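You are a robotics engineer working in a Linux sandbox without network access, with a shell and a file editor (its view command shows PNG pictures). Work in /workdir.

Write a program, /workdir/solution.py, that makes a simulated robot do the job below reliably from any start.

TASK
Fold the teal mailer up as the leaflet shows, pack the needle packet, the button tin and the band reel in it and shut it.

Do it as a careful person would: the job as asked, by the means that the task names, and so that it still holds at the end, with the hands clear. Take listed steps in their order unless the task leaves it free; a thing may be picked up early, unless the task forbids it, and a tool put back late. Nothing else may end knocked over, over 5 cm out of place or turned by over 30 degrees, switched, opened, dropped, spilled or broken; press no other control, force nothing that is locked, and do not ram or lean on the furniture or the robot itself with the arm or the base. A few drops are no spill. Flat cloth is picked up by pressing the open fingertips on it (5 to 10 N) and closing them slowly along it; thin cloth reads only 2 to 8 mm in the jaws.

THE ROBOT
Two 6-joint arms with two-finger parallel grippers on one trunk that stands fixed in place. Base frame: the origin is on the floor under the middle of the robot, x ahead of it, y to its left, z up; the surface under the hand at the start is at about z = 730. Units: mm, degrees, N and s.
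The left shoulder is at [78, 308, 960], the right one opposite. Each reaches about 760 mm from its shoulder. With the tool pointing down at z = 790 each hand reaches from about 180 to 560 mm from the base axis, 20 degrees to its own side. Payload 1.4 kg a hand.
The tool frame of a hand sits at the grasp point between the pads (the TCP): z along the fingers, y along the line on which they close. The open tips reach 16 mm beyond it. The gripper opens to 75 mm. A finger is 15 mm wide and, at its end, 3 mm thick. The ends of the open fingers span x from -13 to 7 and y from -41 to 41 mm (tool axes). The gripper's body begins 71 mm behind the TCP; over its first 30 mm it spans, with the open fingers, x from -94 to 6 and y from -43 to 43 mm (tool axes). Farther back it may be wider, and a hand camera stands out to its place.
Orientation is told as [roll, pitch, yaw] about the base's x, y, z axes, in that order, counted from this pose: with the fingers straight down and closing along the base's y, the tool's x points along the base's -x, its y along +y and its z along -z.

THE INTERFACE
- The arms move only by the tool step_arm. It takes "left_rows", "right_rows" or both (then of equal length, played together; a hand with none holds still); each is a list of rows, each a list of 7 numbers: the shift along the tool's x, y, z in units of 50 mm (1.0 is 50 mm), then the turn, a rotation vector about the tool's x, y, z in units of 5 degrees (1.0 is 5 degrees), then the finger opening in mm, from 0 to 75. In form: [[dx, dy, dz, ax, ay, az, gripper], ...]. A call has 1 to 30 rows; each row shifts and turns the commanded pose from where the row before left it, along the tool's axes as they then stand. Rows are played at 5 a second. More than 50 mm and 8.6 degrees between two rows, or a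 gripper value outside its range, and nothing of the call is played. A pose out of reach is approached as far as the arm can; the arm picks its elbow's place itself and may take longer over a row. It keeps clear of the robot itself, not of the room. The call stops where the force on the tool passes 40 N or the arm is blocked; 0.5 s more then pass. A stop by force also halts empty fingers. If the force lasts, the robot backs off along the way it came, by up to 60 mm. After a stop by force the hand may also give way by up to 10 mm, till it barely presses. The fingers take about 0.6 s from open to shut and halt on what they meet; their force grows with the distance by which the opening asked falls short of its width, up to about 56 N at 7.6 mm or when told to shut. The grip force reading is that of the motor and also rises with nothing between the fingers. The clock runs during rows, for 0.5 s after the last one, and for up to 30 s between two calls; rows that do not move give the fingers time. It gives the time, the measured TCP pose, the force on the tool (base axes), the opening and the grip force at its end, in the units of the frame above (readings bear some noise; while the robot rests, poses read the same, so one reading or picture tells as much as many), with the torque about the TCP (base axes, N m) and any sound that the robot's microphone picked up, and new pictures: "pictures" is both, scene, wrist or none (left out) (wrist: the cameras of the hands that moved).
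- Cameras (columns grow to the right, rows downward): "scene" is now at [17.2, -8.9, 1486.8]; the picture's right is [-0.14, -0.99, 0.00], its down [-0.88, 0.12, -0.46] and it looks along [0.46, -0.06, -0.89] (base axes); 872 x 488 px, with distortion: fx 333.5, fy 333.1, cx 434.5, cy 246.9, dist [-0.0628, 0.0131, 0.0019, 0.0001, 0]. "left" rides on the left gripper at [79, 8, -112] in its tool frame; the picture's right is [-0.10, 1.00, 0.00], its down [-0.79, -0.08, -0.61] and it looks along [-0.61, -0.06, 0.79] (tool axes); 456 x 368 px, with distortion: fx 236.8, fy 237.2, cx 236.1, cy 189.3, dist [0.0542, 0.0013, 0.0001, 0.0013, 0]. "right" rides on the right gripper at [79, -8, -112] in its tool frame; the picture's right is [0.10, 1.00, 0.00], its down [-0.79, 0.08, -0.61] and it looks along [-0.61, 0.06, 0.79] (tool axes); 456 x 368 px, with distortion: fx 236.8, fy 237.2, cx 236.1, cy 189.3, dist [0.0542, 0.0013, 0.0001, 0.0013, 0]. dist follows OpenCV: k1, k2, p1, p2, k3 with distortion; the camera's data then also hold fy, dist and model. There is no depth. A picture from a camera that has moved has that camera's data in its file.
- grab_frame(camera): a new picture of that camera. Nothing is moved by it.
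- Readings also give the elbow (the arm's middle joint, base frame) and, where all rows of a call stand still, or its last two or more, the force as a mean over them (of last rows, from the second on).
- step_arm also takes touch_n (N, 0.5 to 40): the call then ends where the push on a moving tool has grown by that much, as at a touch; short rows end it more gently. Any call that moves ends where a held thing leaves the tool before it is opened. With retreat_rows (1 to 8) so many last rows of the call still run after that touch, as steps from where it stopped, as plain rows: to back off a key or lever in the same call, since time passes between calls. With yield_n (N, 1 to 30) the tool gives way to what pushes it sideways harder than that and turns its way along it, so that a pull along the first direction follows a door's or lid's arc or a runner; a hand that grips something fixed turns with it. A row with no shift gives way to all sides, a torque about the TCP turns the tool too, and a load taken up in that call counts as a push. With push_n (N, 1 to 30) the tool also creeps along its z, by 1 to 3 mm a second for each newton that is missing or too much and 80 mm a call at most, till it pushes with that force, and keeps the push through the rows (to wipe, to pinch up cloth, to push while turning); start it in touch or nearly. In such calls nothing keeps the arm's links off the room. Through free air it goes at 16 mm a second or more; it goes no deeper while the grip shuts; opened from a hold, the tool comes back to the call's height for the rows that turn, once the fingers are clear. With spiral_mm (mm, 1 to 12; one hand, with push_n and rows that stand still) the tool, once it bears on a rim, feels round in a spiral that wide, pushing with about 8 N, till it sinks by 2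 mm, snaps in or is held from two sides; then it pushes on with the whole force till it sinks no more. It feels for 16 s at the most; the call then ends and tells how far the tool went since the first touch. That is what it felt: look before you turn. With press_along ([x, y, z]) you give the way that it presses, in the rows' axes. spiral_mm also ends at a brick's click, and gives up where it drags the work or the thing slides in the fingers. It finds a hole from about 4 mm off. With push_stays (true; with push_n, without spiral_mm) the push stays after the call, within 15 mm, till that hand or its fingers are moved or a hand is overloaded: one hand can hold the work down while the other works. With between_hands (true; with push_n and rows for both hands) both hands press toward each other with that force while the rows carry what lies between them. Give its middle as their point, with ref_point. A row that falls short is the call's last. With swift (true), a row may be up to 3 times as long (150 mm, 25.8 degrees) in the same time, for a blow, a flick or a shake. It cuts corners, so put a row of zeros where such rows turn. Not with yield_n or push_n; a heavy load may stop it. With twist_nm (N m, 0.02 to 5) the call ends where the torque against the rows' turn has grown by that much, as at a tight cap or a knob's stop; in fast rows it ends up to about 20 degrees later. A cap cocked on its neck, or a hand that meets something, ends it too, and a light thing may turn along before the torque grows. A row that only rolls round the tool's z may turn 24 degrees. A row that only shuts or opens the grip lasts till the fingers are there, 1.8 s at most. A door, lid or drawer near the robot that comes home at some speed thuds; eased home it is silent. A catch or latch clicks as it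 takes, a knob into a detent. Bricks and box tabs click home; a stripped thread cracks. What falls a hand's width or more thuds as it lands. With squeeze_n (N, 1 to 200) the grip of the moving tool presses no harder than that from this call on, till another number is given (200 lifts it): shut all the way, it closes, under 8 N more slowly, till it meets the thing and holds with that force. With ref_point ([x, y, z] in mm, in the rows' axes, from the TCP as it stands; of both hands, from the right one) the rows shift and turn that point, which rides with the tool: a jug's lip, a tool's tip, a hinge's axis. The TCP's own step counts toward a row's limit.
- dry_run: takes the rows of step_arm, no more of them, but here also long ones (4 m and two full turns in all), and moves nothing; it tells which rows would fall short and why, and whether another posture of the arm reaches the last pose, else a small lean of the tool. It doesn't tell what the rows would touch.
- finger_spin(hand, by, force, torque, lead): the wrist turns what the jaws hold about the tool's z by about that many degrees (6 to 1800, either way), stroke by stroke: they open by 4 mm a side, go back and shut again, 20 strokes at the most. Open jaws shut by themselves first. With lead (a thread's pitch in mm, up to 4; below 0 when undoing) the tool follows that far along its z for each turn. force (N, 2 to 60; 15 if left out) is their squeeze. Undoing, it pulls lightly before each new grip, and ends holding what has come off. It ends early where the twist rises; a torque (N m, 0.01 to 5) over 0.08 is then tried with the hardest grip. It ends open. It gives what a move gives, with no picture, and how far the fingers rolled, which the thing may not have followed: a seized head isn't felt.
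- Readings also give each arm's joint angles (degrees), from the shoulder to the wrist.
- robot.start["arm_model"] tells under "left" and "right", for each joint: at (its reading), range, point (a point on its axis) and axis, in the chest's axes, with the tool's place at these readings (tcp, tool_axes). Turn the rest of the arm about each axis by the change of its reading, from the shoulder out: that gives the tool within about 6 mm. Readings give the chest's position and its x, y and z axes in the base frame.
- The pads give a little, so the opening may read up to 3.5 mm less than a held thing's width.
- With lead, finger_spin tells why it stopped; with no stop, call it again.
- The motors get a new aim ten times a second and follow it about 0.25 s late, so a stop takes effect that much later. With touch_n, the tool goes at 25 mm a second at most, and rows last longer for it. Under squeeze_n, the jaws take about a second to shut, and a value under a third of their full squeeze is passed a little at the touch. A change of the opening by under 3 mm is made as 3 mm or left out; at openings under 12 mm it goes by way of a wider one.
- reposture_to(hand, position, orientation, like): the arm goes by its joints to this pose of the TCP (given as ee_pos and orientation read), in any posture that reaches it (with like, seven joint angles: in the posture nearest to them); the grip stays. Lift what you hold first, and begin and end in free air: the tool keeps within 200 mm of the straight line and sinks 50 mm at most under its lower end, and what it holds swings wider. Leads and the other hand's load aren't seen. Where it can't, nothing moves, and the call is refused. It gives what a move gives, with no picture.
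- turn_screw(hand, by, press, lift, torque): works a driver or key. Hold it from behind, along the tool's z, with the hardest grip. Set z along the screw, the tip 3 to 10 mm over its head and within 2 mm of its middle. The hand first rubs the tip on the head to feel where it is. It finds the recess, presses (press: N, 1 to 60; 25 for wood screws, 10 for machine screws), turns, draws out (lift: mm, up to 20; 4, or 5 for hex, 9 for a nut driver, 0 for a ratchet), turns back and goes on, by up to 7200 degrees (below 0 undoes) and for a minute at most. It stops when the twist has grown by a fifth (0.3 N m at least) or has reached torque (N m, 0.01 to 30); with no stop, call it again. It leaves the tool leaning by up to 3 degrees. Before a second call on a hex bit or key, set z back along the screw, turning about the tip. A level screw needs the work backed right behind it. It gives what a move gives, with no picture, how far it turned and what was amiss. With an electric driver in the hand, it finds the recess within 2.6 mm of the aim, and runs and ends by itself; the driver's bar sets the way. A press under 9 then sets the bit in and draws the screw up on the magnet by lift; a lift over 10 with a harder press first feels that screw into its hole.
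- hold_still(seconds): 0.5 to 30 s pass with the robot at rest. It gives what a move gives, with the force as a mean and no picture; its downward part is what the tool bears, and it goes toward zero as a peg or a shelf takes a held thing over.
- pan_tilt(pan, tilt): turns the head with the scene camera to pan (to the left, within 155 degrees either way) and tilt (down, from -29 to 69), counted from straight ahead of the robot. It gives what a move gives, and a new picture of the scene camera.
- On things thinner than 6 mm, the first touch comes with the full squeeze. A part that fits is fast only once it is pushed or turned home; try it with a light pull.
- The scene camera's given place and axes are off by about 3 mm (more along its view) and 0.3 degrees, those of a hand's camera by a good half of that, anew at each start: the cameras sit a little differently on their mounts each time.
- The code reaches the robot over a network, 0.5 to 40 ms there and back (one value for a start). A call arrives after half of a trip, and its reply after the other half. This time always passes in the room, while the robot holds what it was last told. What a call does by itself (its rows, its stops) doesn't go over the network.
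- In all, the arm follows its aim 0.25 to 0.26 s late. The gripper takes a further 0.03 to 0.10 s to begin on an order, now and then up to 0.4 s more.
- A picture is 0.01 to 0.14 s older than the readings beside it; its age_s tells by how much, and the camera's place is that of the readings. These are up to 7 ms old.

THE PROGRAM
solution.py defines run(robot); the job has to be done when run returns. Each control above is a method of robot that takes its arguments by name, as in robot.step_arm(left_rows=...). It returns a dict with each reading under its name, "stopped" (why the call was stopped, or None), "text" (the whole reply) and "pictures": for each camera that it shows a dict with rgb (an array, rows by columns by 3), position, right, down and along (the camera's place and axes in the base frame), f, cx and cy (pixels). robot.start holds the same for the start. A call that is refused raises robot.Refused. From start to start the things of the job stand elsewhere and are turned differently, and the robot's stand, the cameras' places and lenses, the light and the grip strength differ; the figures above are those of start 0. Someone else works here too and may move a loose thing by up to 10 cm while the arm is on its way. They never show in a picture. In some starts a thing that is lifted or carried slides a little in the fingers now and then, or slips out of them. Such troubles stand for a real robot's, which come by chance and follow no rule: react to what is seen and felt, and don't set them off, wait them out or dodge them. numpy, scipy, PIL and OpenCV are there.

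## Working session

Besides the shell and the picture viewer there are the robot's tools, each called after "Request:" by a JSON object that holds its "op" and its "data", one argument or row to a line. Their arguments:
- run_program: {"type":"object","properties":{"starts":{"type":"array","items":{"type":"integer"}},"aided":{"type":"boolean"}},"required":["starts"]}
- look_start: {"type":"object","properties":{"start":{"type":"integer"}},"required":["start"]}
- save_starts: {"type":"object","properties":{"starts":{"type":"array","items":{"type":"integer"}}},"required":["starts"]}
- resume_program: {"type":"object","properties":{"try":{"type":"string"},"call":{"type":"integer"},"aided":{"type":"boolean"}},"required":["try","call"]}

Start 0 reads:
time: 0.0
left_ee_pos: [370.3, 455.1, 941.7]
left_orientation: [0.7, -0.3, 0.2]
left_wrist_force: [0.6, -0.6, -0.1]
left_moment: [0.02, 0.02, 0.0]
left_opening: 75.1
left_grasp_force: 0.0
left_joint angles: [-23.4, 25.3, 0.0, 82.2, 72.0, 90.5, -23.2]
left_elbow: [181.9, 352.9, 1198.8]
right_ee_pos: [292.2, -264.6, 1030.0]
right_orientation: [0.4, -0.2, 0.0]
right_wrist_force: [0.2, 0.1, -0.1]
right_moment: [0.04, 0.0, -0.05]
right_opening: 75.1
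right_grasp_force: 0.0
right_joint angles: [7.1, 2.1, 0.0, 91.1, 86.6, 89.6, 7.0]
right_elbow: [89.1, -295.9, 1223.7]
chest position: [0.1, -0.0, 959.9]
chest axes: [[1.0, 0.0, 0.0], [0.0, 1.0, 0.0], [0.0, 0.0, 1.0]]
head pan, tilt: [-8.0, 62.4]
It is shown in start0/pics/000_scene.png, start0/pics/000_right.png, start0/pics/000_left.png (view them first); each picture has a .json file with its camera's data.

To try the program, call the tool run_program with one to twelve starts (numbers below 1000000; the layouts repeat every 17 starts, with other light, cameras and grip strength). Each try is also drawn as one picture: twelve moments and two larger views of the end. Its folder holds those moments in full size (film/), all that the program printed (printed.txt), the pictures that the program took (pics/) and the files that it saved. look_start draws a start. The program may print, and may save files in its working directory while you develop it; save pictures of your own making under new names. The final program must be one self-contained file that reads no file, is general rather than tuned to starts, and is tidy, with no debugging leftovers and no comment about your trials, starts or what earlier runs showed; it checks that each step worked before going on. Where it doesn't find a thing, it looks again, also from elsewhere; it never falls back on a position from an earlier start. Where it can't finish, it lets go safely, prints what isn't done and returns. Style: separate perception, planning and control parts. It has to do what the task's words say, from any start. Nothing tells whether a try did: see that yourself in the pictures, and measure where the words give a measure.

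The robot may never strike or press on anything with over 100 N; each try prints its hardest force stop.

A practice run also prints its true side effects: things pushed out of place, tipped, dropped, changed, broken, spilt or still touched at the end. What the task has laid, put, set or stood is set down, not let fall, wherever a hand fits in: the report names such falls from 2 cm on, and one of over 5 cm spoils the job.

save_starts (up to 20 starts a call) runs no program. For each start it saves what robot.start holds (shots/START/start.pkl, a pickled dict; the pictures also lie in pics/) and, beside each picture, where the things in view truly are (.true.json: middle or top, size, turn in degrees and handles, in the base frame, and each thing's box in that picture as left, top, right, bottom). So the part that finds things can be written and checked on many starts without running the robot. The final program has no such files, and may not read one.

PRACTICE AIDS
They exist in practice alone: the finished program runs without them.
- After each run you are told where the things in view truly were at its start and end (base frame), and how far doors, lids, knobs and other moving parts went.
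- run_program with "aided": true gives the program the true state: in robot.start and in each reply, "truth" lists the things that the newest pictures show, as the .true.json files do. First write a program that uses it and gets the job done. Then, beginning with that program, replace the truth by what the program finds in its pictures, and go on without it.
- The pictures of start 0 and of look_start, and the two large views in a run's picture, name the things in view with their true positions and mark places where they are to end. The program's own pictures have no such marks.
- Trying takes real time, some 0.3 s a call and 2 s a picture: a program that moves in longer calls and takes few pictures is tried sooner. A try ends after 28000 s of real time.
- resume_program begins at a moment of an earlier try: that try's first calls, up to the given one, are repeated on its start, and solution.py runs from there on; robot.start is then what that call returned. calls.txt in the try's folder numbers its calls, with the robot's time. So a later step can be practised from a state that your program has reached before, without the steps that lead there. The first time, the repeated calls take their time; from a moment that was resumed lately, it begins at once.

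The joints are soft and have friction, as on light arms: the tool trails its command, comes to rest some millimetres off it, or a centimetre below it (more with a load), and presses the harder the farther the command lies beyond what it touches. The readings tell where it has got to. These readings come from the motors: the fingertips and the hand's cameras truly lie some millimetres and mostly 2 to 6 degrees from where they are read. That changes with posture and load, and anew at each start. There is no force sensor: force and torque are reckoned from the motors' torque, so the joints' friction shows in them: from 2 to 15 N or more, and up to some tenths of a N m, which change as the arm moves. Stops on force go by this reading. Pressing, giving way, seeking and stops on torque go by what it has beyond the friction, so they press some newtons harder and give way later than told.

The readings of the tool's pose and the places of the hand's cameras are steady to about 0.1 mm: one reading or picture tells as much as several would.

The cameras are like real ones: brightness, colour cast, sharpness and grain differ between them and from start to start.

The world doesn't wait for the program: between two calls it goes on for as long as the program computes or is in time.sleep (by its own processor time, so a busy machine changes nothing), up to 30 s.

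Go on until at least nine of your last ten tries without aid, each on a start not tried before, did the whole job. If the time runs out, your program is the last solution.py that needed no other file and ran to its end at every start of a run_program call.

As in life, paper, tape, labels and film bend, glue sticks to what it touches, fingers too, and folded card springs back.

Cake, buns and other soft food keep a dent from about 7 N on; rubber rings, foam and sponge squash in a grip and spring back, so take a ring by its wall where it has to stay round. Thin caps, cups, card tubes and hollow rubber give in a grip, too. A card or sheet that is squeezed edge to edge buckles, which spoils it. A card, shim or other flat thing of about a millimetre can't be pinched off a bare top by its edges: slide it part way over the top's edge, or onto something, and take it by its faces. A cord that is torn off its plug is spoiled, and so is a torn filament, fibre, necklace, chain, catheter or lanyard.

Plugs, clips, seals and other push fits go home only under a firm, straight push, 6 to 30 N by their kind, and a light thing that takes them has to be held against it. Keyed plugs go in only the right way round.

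```bash
cd /workdir; ls -laR . | head -50; nproc; free -g; python3 -V; python3 -c "import cv2, scipy, numpy; print(cv2.__version__, scipy.__version__, numpy.__version__)"
```

```text
.:
total 16
drwxr-xr-x  4 agent agent 4096 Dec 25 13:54 .
drwxr-xr-x 22 root  root  4096 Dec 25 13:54 ..
drwxr-xr-x  2 agent agent 4096 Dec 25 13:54 pics
drwxr-xr-x  3 agent agent 4096 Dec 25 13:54 start0

./pics:
total 8
drwxr-xr-x 2 agent agent 4096 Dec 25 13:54 .
drwxr-xr-x 4 agent agent 4096 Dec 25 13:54 ..

./start0:
total 12
drwxr-xr-x 3 agent agent 4096 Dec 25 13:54 .
drwxr-xr-x 4 agent agent 4096 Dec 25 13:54 ..
drwxr-xr-x 2 agent agent 4096 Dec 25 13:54 pics

./start0/pics:
total 1036
drwxr-xr-x 2 agent agent   4096 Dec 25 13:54 .
drwxr-xr-x 3 agent agent   4096 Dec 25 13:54 ..
-rw-r--r-- 1 agent agent    273 Jan  1  1970 000_left.json
-rw-r--r-- 1 agent agent 218383 Jan  1  1970 000_left.png
-rw-r--r-- 1 agent agent    274 Jan  1  1970 000_right.json
-rw-r--r-- 1 agent agent 246287 Jan  1  1970 000_right.png
-rw-r--r-- 1 agent agent    272 Jan  1  1970 000_scene.json
-rw-r--r-- 1 agent agent 565524 Jan  1  1970 000_scene.png
2
               total        used        free      shared  buff/cache   available
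Mem:               3           0           3           0           0           3
Swap:              0           0           0
Python 3.13.15
4.12.0 1.16.1 2.3.5
```

View /workdir/start0/pics/000_scene.png

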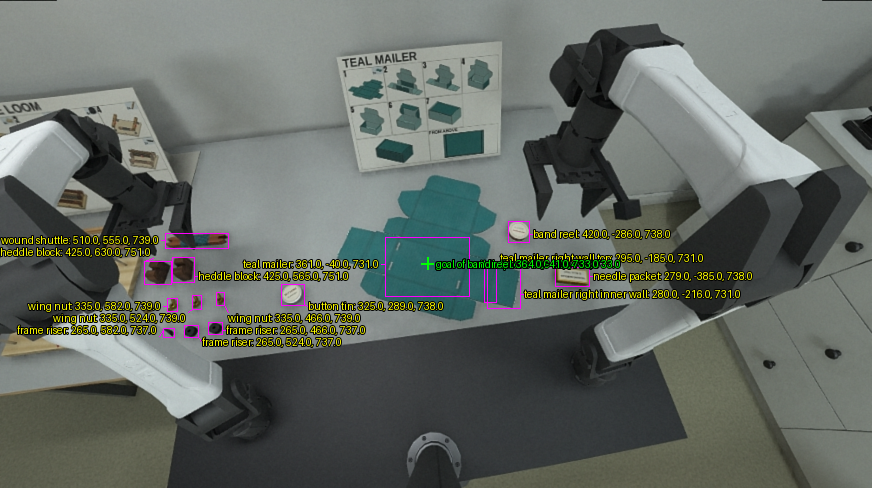

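View /workdir/start0/pics/000_right.png

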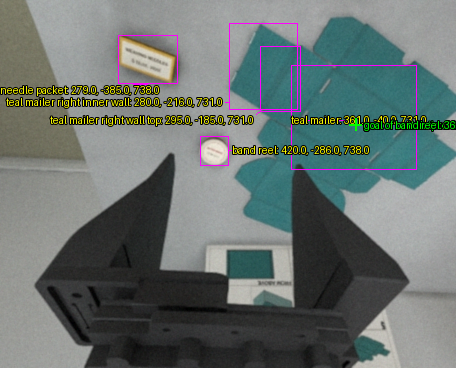

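View /workdir/start0/pics/000_left.png

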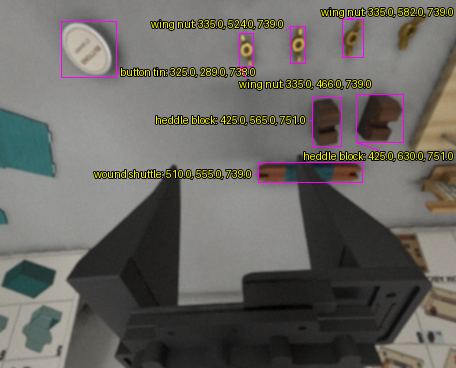

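Request:
{"op": "save_starts", "data": {
  "starts": [0,1,2,3,4,5,6,7,8,9,10,11,12,13,14,15,16]
}}

```text
shots/0: start.pkl, pics/000_scene.true.json, pics/000_right.true.json, pics/000_left.true.json
shots/1: start.pkl, pics/000_scene.true.json, pics/000_right.true.json, pics/000_left.true.json
shots/2: start.pkl, pics/000_scene.true.json, pics/000_right.true.json, pics/000_left.true.json
shots/3: start.pkl, pics/000_scene.true.json, pics/000_right.true.json, pics/000_left.true.json
shots/4: start.pkl, pics/000_scene.true.json, pics/000_right.true.json, pics/000_left.true.json
shots/5: start.pkl, pics/000_scene.true.json, pics/000_right.true.json, pics/000_left.true.json
shots/6: start.pkl, pics/000_scene.true.json, pics/000_right.true.json, pics/000_left.true.json
shots/7: start.pkl, pics/000_scene.true.json, pics/000_right.true.json, pics/000_left.true.json
shots/8: start.pkl, pics/000_scene.true.json, pics/000_right.true.json, pics/000_left.true.json
shots/9: start.pkl, pics/000_scene.true.json, pics/000_right.true.json, pics/000_left.true.json
shots/10: start.pkl, pics/000_scene.true.json, pics/000_right.true.json, pics/000_left.true.json
shots/11: start.pkl, pics/000_scene.true.json, pics/000_right.true.json, pics/000_left.true.json
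shots/12: start.pkl, pics/000_scene.true.json, pics/000_right.true.json, pics/000_left.true.json
shots/13: start.pkl, pics/000_scene.true.json, pics/000_right.true.json, pics/000_left.true.json
shots/14: start.pkl, pics/000_scene.true.json, pics/000_right.true.json, pics/000_left.true.json
shots/15: start.pkl, pics/000_scene.true.json, pics/000_right.true.json, pics/000_left.true.json
shots/16: start.pkl, pics/000_scene.true.json, pics/000_right.true.json, pics/000_left.true.json
```

```bash
cd /workdir; cat start0/pics/*.json; ls -R shots | head -40
```

```text
{"position": [291.0, 461.2, 1053.9], "right": [0.0946, 0.9955, 0.0139], "down": [0.784, -0.0831, 0.6151], "along": [0.6134, -0.0472, -0.7883], "f": 236.8, "cx": 236.1, "cy": 189.3, "fy": 237.2, "dist": [0.0542, 0.0013, 0.0001, 0.0013, 0], "model": "radial", "age_s": 0.043}{"position": [212.1, -273.3, 1142.0], "right": [-0.0979, 0.9952, 0.0082], "down": [0.7847, 0.0721, 0.6157], "along": [0.6121, 0.0666, -0.7879], "f": 236.8, "cx": 236.1, "cy": 189.3, "fy": 237.2, "dist": [0.0542, 0.0013, 0.0001, 0.0013, 0], "model": "radial", "age_s": 0.026}{"position": [17.2, -8.9, 1486.8], "right": [-0.1394, -0.9902, 0.0], "down": [-0.8777, 0.1236, -0.463], "along": [0.4584, -0.0645, -0.8864], "f": 333.5, "cx": 434.5, "cy": 246.9, "fy": 333.1, "dist": [-0.0628, 0.0131, 0.0019, 0.0001, 0], "model": "radial", "age_s": 0.024}shots:
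0
1
10
11
12
13
14
15
16
2
3
4
5
6
7
8
9

shots/0:
pics
start.pkl

shots/0/pics:
000_left.json
000_left.png
000_left.true.json
000_right.json
000_right.png
000_right.true.json
000_scene.json
000_scene.png
000_scene.true.json

shots/1:
pics
start.pkl

shots/1/pics:
000_left.json
```

```bash
cd /workdir; cat shots/0/pics/000_scene.true.json; echo; python3 -c "
import pickle
d=pickle.load(open('shots/0/start.pkl','rb'))
for k,v in d.items():
    if k=='pictures':
        for c,p in v.items(): print(c,{a:(b if a!='rgb' else b.shape) for a,b in p.items()})
    else: print(k,repr(v))
"
```

```text
{"time_s": 0.0, "things": [{"name": "teal mailer", "centre": [361.0, -40.0, 731.0], "size": [186.0, 108.0, 3.0], "yaw": -114.0, "tilt": 0, "foot_top_z": [730.0, 733.0], "box": [385, 237, 469, 296]}, {"name": "needle packet", "centre": [279.0, -385.0, 738.0], "size": [75.0, 36.0, 16.0], "yaw": 75.0, "tilt": 0, "foot_top_z": [730.0, 746.0], "box": [555, 267, 589, 286]}, {"name": "teal mailer inside", "top": [364.0, -41.0, 733.0], "size": [142.0, 81.0], "yaw": -114.0}, {"name": "button tin", "centre": [325.0, 289.0, 738.0], "size": [50.0, 50.0, 16.0], "yaw": -62.0, "tilt": 0, "foot_top_z": [730.0, 746.0], "box": [281, 284, 304, 305]}, {"name": "band reel", "centre": [420.0, -286.0, 738.0], "size": [52.0, 52.0, 16.0], "yaw": 69.0, "tilt": 0, "foot_top_z": [730.0, 746.0], "box": [508, 221, 529, 242]}, {"name": "wing nut", "centre": [335.0, 466.0, 739.0], "size": [33.0, 15.0, 18.0], "yaw": 16.0, "tilt": 0, "foot_top_z": [730.0, 748.0], "box": [216, 292, 224, 305]}, {"name": "wing nut", "centre": [335.0, 524.0, 739.0], "size": [33.0, 15.0, 18.0], "yaw": 4.0, "tilt": 0, "foot_top_z": [730.0, 748.0], "box": [192, 295, 201, 309]}, {"name": "heddle block", "centre": [425.0, 565.0, 751.0], "size":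 [22.0, 50.0, 42.0], "yaw": -84.0, "tilt": 0, "foot_top_z": [730.0, 772.0], "box": [172, 257, 194, 282]}, {"name": "frame riser", "centre": [265.0, 466.0, 737.0], "size": [24.0, 23.0, 14.0], "yaw": 90.0, "tilt": 0, "foot_top_z": [730.0, 744.0], "box": [208, 322, 222, 334]}, {"name": "frame riser", "centre": [265.0, 524.0, 737.0], "size": [24.0, 23.0, 14.0], "yaw": 90.0, "tilt": 0, "foot_top_z": [730.0, 744.0], "box": [184, 325, 198, 337]}, {"name": "wing nut", "centre": [335.0, 582.0, 739.0], "size": [33.0, 15.0, 18.0], "yaw": -8.0, "tilt": 0, "foot_top_z": [730.0, 748.0], "box": [167, 298, 177, 311]}, {"name": "frame riser", "centre": [265.0, 582.0, 737.0], "size": [24.0, 23.0, 14.0], "yaw": 90.0, "tilt": 0, "foot_top_z": [730.0, 744.0], "box": [163, 328, 174, 337]}, {"name": "heddle block", "centre": [425.0, 630.0, 751.0], "size": [22.0, 50.0, 42.0], "yaw": -96.0, "tilt": 0, "foot_top_z": [730.0, 772.0], "box": [144, 261, 171, 284]}, {"name": "wound shuttle", "centre": [510.0, 555.0, 739.0], "size": [156.0, 28.0, 17.0], "yaw": -93.0, "tilt": 0, "foot_top_z": [730.0, 747.0], "box": [165, 233, 228, 248]}, {"name": "teal mailer right inner wall", "centre": [280.0, -216.0, 731.0], "handles": [[271.0, -238.0, 731.0]], "moves": "turns", "axis": [-0.91, 0.41, 0.0], "pivot": [293.0, -188.0, 731.0], "now": 0.0, "shut_open": [90.0, 0.0], "box": [487, 264, 520, 308]}, {"name": "teal mailer right wall top", "centre": [295.0, -185.0, 731.0], "moves": "turns", "axis": [-0.91, 0.41, 0.0], "pivot": [296.0, -182.0, 731.0], "now": 0.0, "shut_open": [90.0, 0.0], "box": [484, 263, 496, 302]}]}
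stopped None
text 'time: 0.0\nleft_ee_pos: [370.3, 455.1, 941.7]\nleft_orientation: [0.7, -0.3, 0.2]\nleft_wrist_force: [0.6, -0.6, -0.1]\nleft_moment: [0.02, 0.02, 0.0]\nleft_opening: 75.1\nleft_grasp_force: 0.0\nleft_joint angles: [-23.4, 25.3, 0.0, 82.2, 72.0, 90.5, -23.2]\nleft_elbow: [181.9, 352.9, 1198.8]\nright_ee_pos: [292.2, -264.6, 1030.0]\nright_orientation: [0.4, -0.2, 0.0]\nright_wrist_force: [0.2, 0.1, -0.1]\nright_moment: [0.04, 0.0, -0.05]\nright_opening: 75.1\nright_grasp_force: 0.0\nright_joint angles: [7.1, 2.1, 0.0, 91.1, 86.6, 89.6, 7.0]\nright_elbow: [89.1, -295.9, 1223.7]\nchest position: [0.1, -0.0, 959.9]\nchest axes: [[1.0, 0.0, 0.0], [0.0, 1.0, 0.0], [0.0, 0.0, 1.0]]\nhead pan, tilt: [-8.0, 62.4]'
time 0.0
left_ee_pos [370.3, 455.1, 941.7]
left_orientation [0.7, -0.3, 0.2]
left_wrist_force [0.6, -0.6, -0.1]
left_moment [0.02, 0.02, 0.0]
left_opening 75.1
left_grasp_force 0.0
left_joint angles [-23.4, 25.3, 0.0, 82.2, 72.0, 90.5, -23.2]
left_elbow [181.9, 352.9, 1198.8]
right_ee_pos [292.2, -264.6, 1030.0]
right_orientation [0.4, -0.2, 0.0]
right_wrist_force [0.2, 0.1, -0.1]
right_moment [0.04, 0.0, -0.05]
right_opening 75.1
right_grasp_force 0.0
right_joint angles [7.1, 2.1, 0.0, 91.1, 86.6, 89.6, 7.0]
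right_elbow [89.1, -295.9, 1223.7]
chest position [0.1, -0.0, 959.9]
chest axes [[1.0, 0.0, 0.0], [0.0, 1.0, 0.0], [0.0, 0.0, 1.0]]
head pan, tilt [-8.0, 62.4]
scene {'position': array([  17.2,   -8.9, 1486.8]), 'right': array([-0.1394, -0.9902,  0.    ]), 'down': array([-0.8777,  0.1236, -0.463 ]), 'along': array([ 0.4584, -0.0645, -0.8864]), 'f': 333.5, 'cx': 434.5, 'cy': 246.9, 'fy': 333.1, 'dist': array([-0.0628,  0.0131,  0.0019,  0.0001,  0.    ]), 'model': 'radial', 'age_s': 0.024, 'rgb': (488, 872, 3)}
right {'position': array([ 212.1, -273.3, 1142. ]), 'right': array([-0.0979,  0.9952,  0.0082]), 'down': array([0.7847, 0.0721, 0.6157]), 'along': array([ 0.6121,  0.0666, -0.7879]), 'f': 236.8, 'cx': 236.1, 'cy': 189.3, 'fy': 237.2, 'dist': array([0.0542, 0.0013, 0.0001, 0.0013, 0.    ]), 'model': 'radial', 'age_s': 0.026, 'rgb': (368, 456, 3)}
left {'position': array([ 291. ,  461.2, 1053.9]), 'right': array([0.0946, 0.9955, 0.0139]), 'down': array([ 0.784 , -0.0831,  0.6151]), 'along': array([ 0.6134, -0.0472, -0.7883]), 'f': 236.8, 'cx': 236.1, 'cy': 189.3, 'fy': 237.2, 'dist': array([0.0542, 0.0013, 0.0001, 0.0013, 0.    ]), 'model': 'radial', 'age_s': 0.043, 'rgb': (368, 456, 3)}
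arm_model {'left': {'at': [-23.41, 25.3, 0.0, 82.2, 71.96, 90.55, -23.23], 'range': [[-148.0, 173.0], [-88.0, 118.0], [0.0, 0.0], [2.0, 175.0], [-88.0, 88.0], [2.0, 178.0], [-118.0, 118.0]], 'point': [[60.0, 300.0, -40.9], [78.4, 307.9, 0.0], [78.4, 307.9, 0.0], [181.9, 352.7, 238.7], [412.9, 452.7, 222.2], [449.8, 468.7, 148.6], [413.7, 453.5, 112.9]], 'axis': [[0.0, 0.0, -1.0], [-0.3972, 0.9177, 0.0], [0.0, 0.0, 0.0], [-0.3972, 0.9177, 0.0], [-0.3972, 0.9177, 0.0], [0.9177, 0.3972, 0.0095], [-0.0049, -0.0125, 0.9999]], 'slides': [False, False, False, False, False, False, False], 'tcp': [370.3, 455.0, -18.3], 'tool_axes': [[-1.0, -0.0031, -0.0049], [-0.0031, 0.9999, 0.0125], [0.0049, 0.0125, -0.9999]]}, 'right': {'at': [7.06, 2.05, 0.0, 91.08, 86.61, 89.6, 7.05], 'range': [[-148.0, 173.0], [-88.0, 118.0], [0.0, 0.0], [2.0, 175.0], [-88.0, 88.0], [2.0, 178.0], [-118.0, 118.0]], 'point': [[60.0, -300.0, -40.9], [79.8, -297.5, 0.0], [79.8, -297.5, 0.0], [89.2, -296.4, 263.8], [335.3, -265.9, 310.4], [374.8, -261.0, 236.5], [335.7, -265.6, 201.1]], 'axis': [[0.0, 0.0, 1.0], [-0.123, 0.9924, 0.0], [0.0, 0.0, 0.0], [-0.123, 0.9924, 0.0], [-0.123, 0.9924, 0.0], [-0.9924, -0.123, -0.0045], [0.0036, 0.0076, -1.0]], 'slides': [False, False, False, False, False, False, False], 'tcp': [292.2, -264.6, 69.9], 'tool_axes': [[-1.0, -0.0003, -0.0036], [-0.0003, 1.0, 0.0076], [0.0036, 0.0076, -1.0]]}}
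```

```bash
cd /workdir; python3 -c "
from PIL import Image
im=Image.open('shots/0/pics/000_scene.png')
im.crop((320,30,620,330)).resize((1200,1200),Image.LANCZOS).save('/tmp/a.png')
ims=[Image.open(f'shots/{i}/pics/000_scene.png') for i in range(17)]
for k in range(3):
    W=Image.new('RGB',(872*2,488*3))
    for j,i in enumerate(ims[k*6:k*6+6]): W.paste(i,((j%2)*872,(j//2)*488))
    W.save(f'/tmp/m{k}.png')
"
```

```text
(no output)
```

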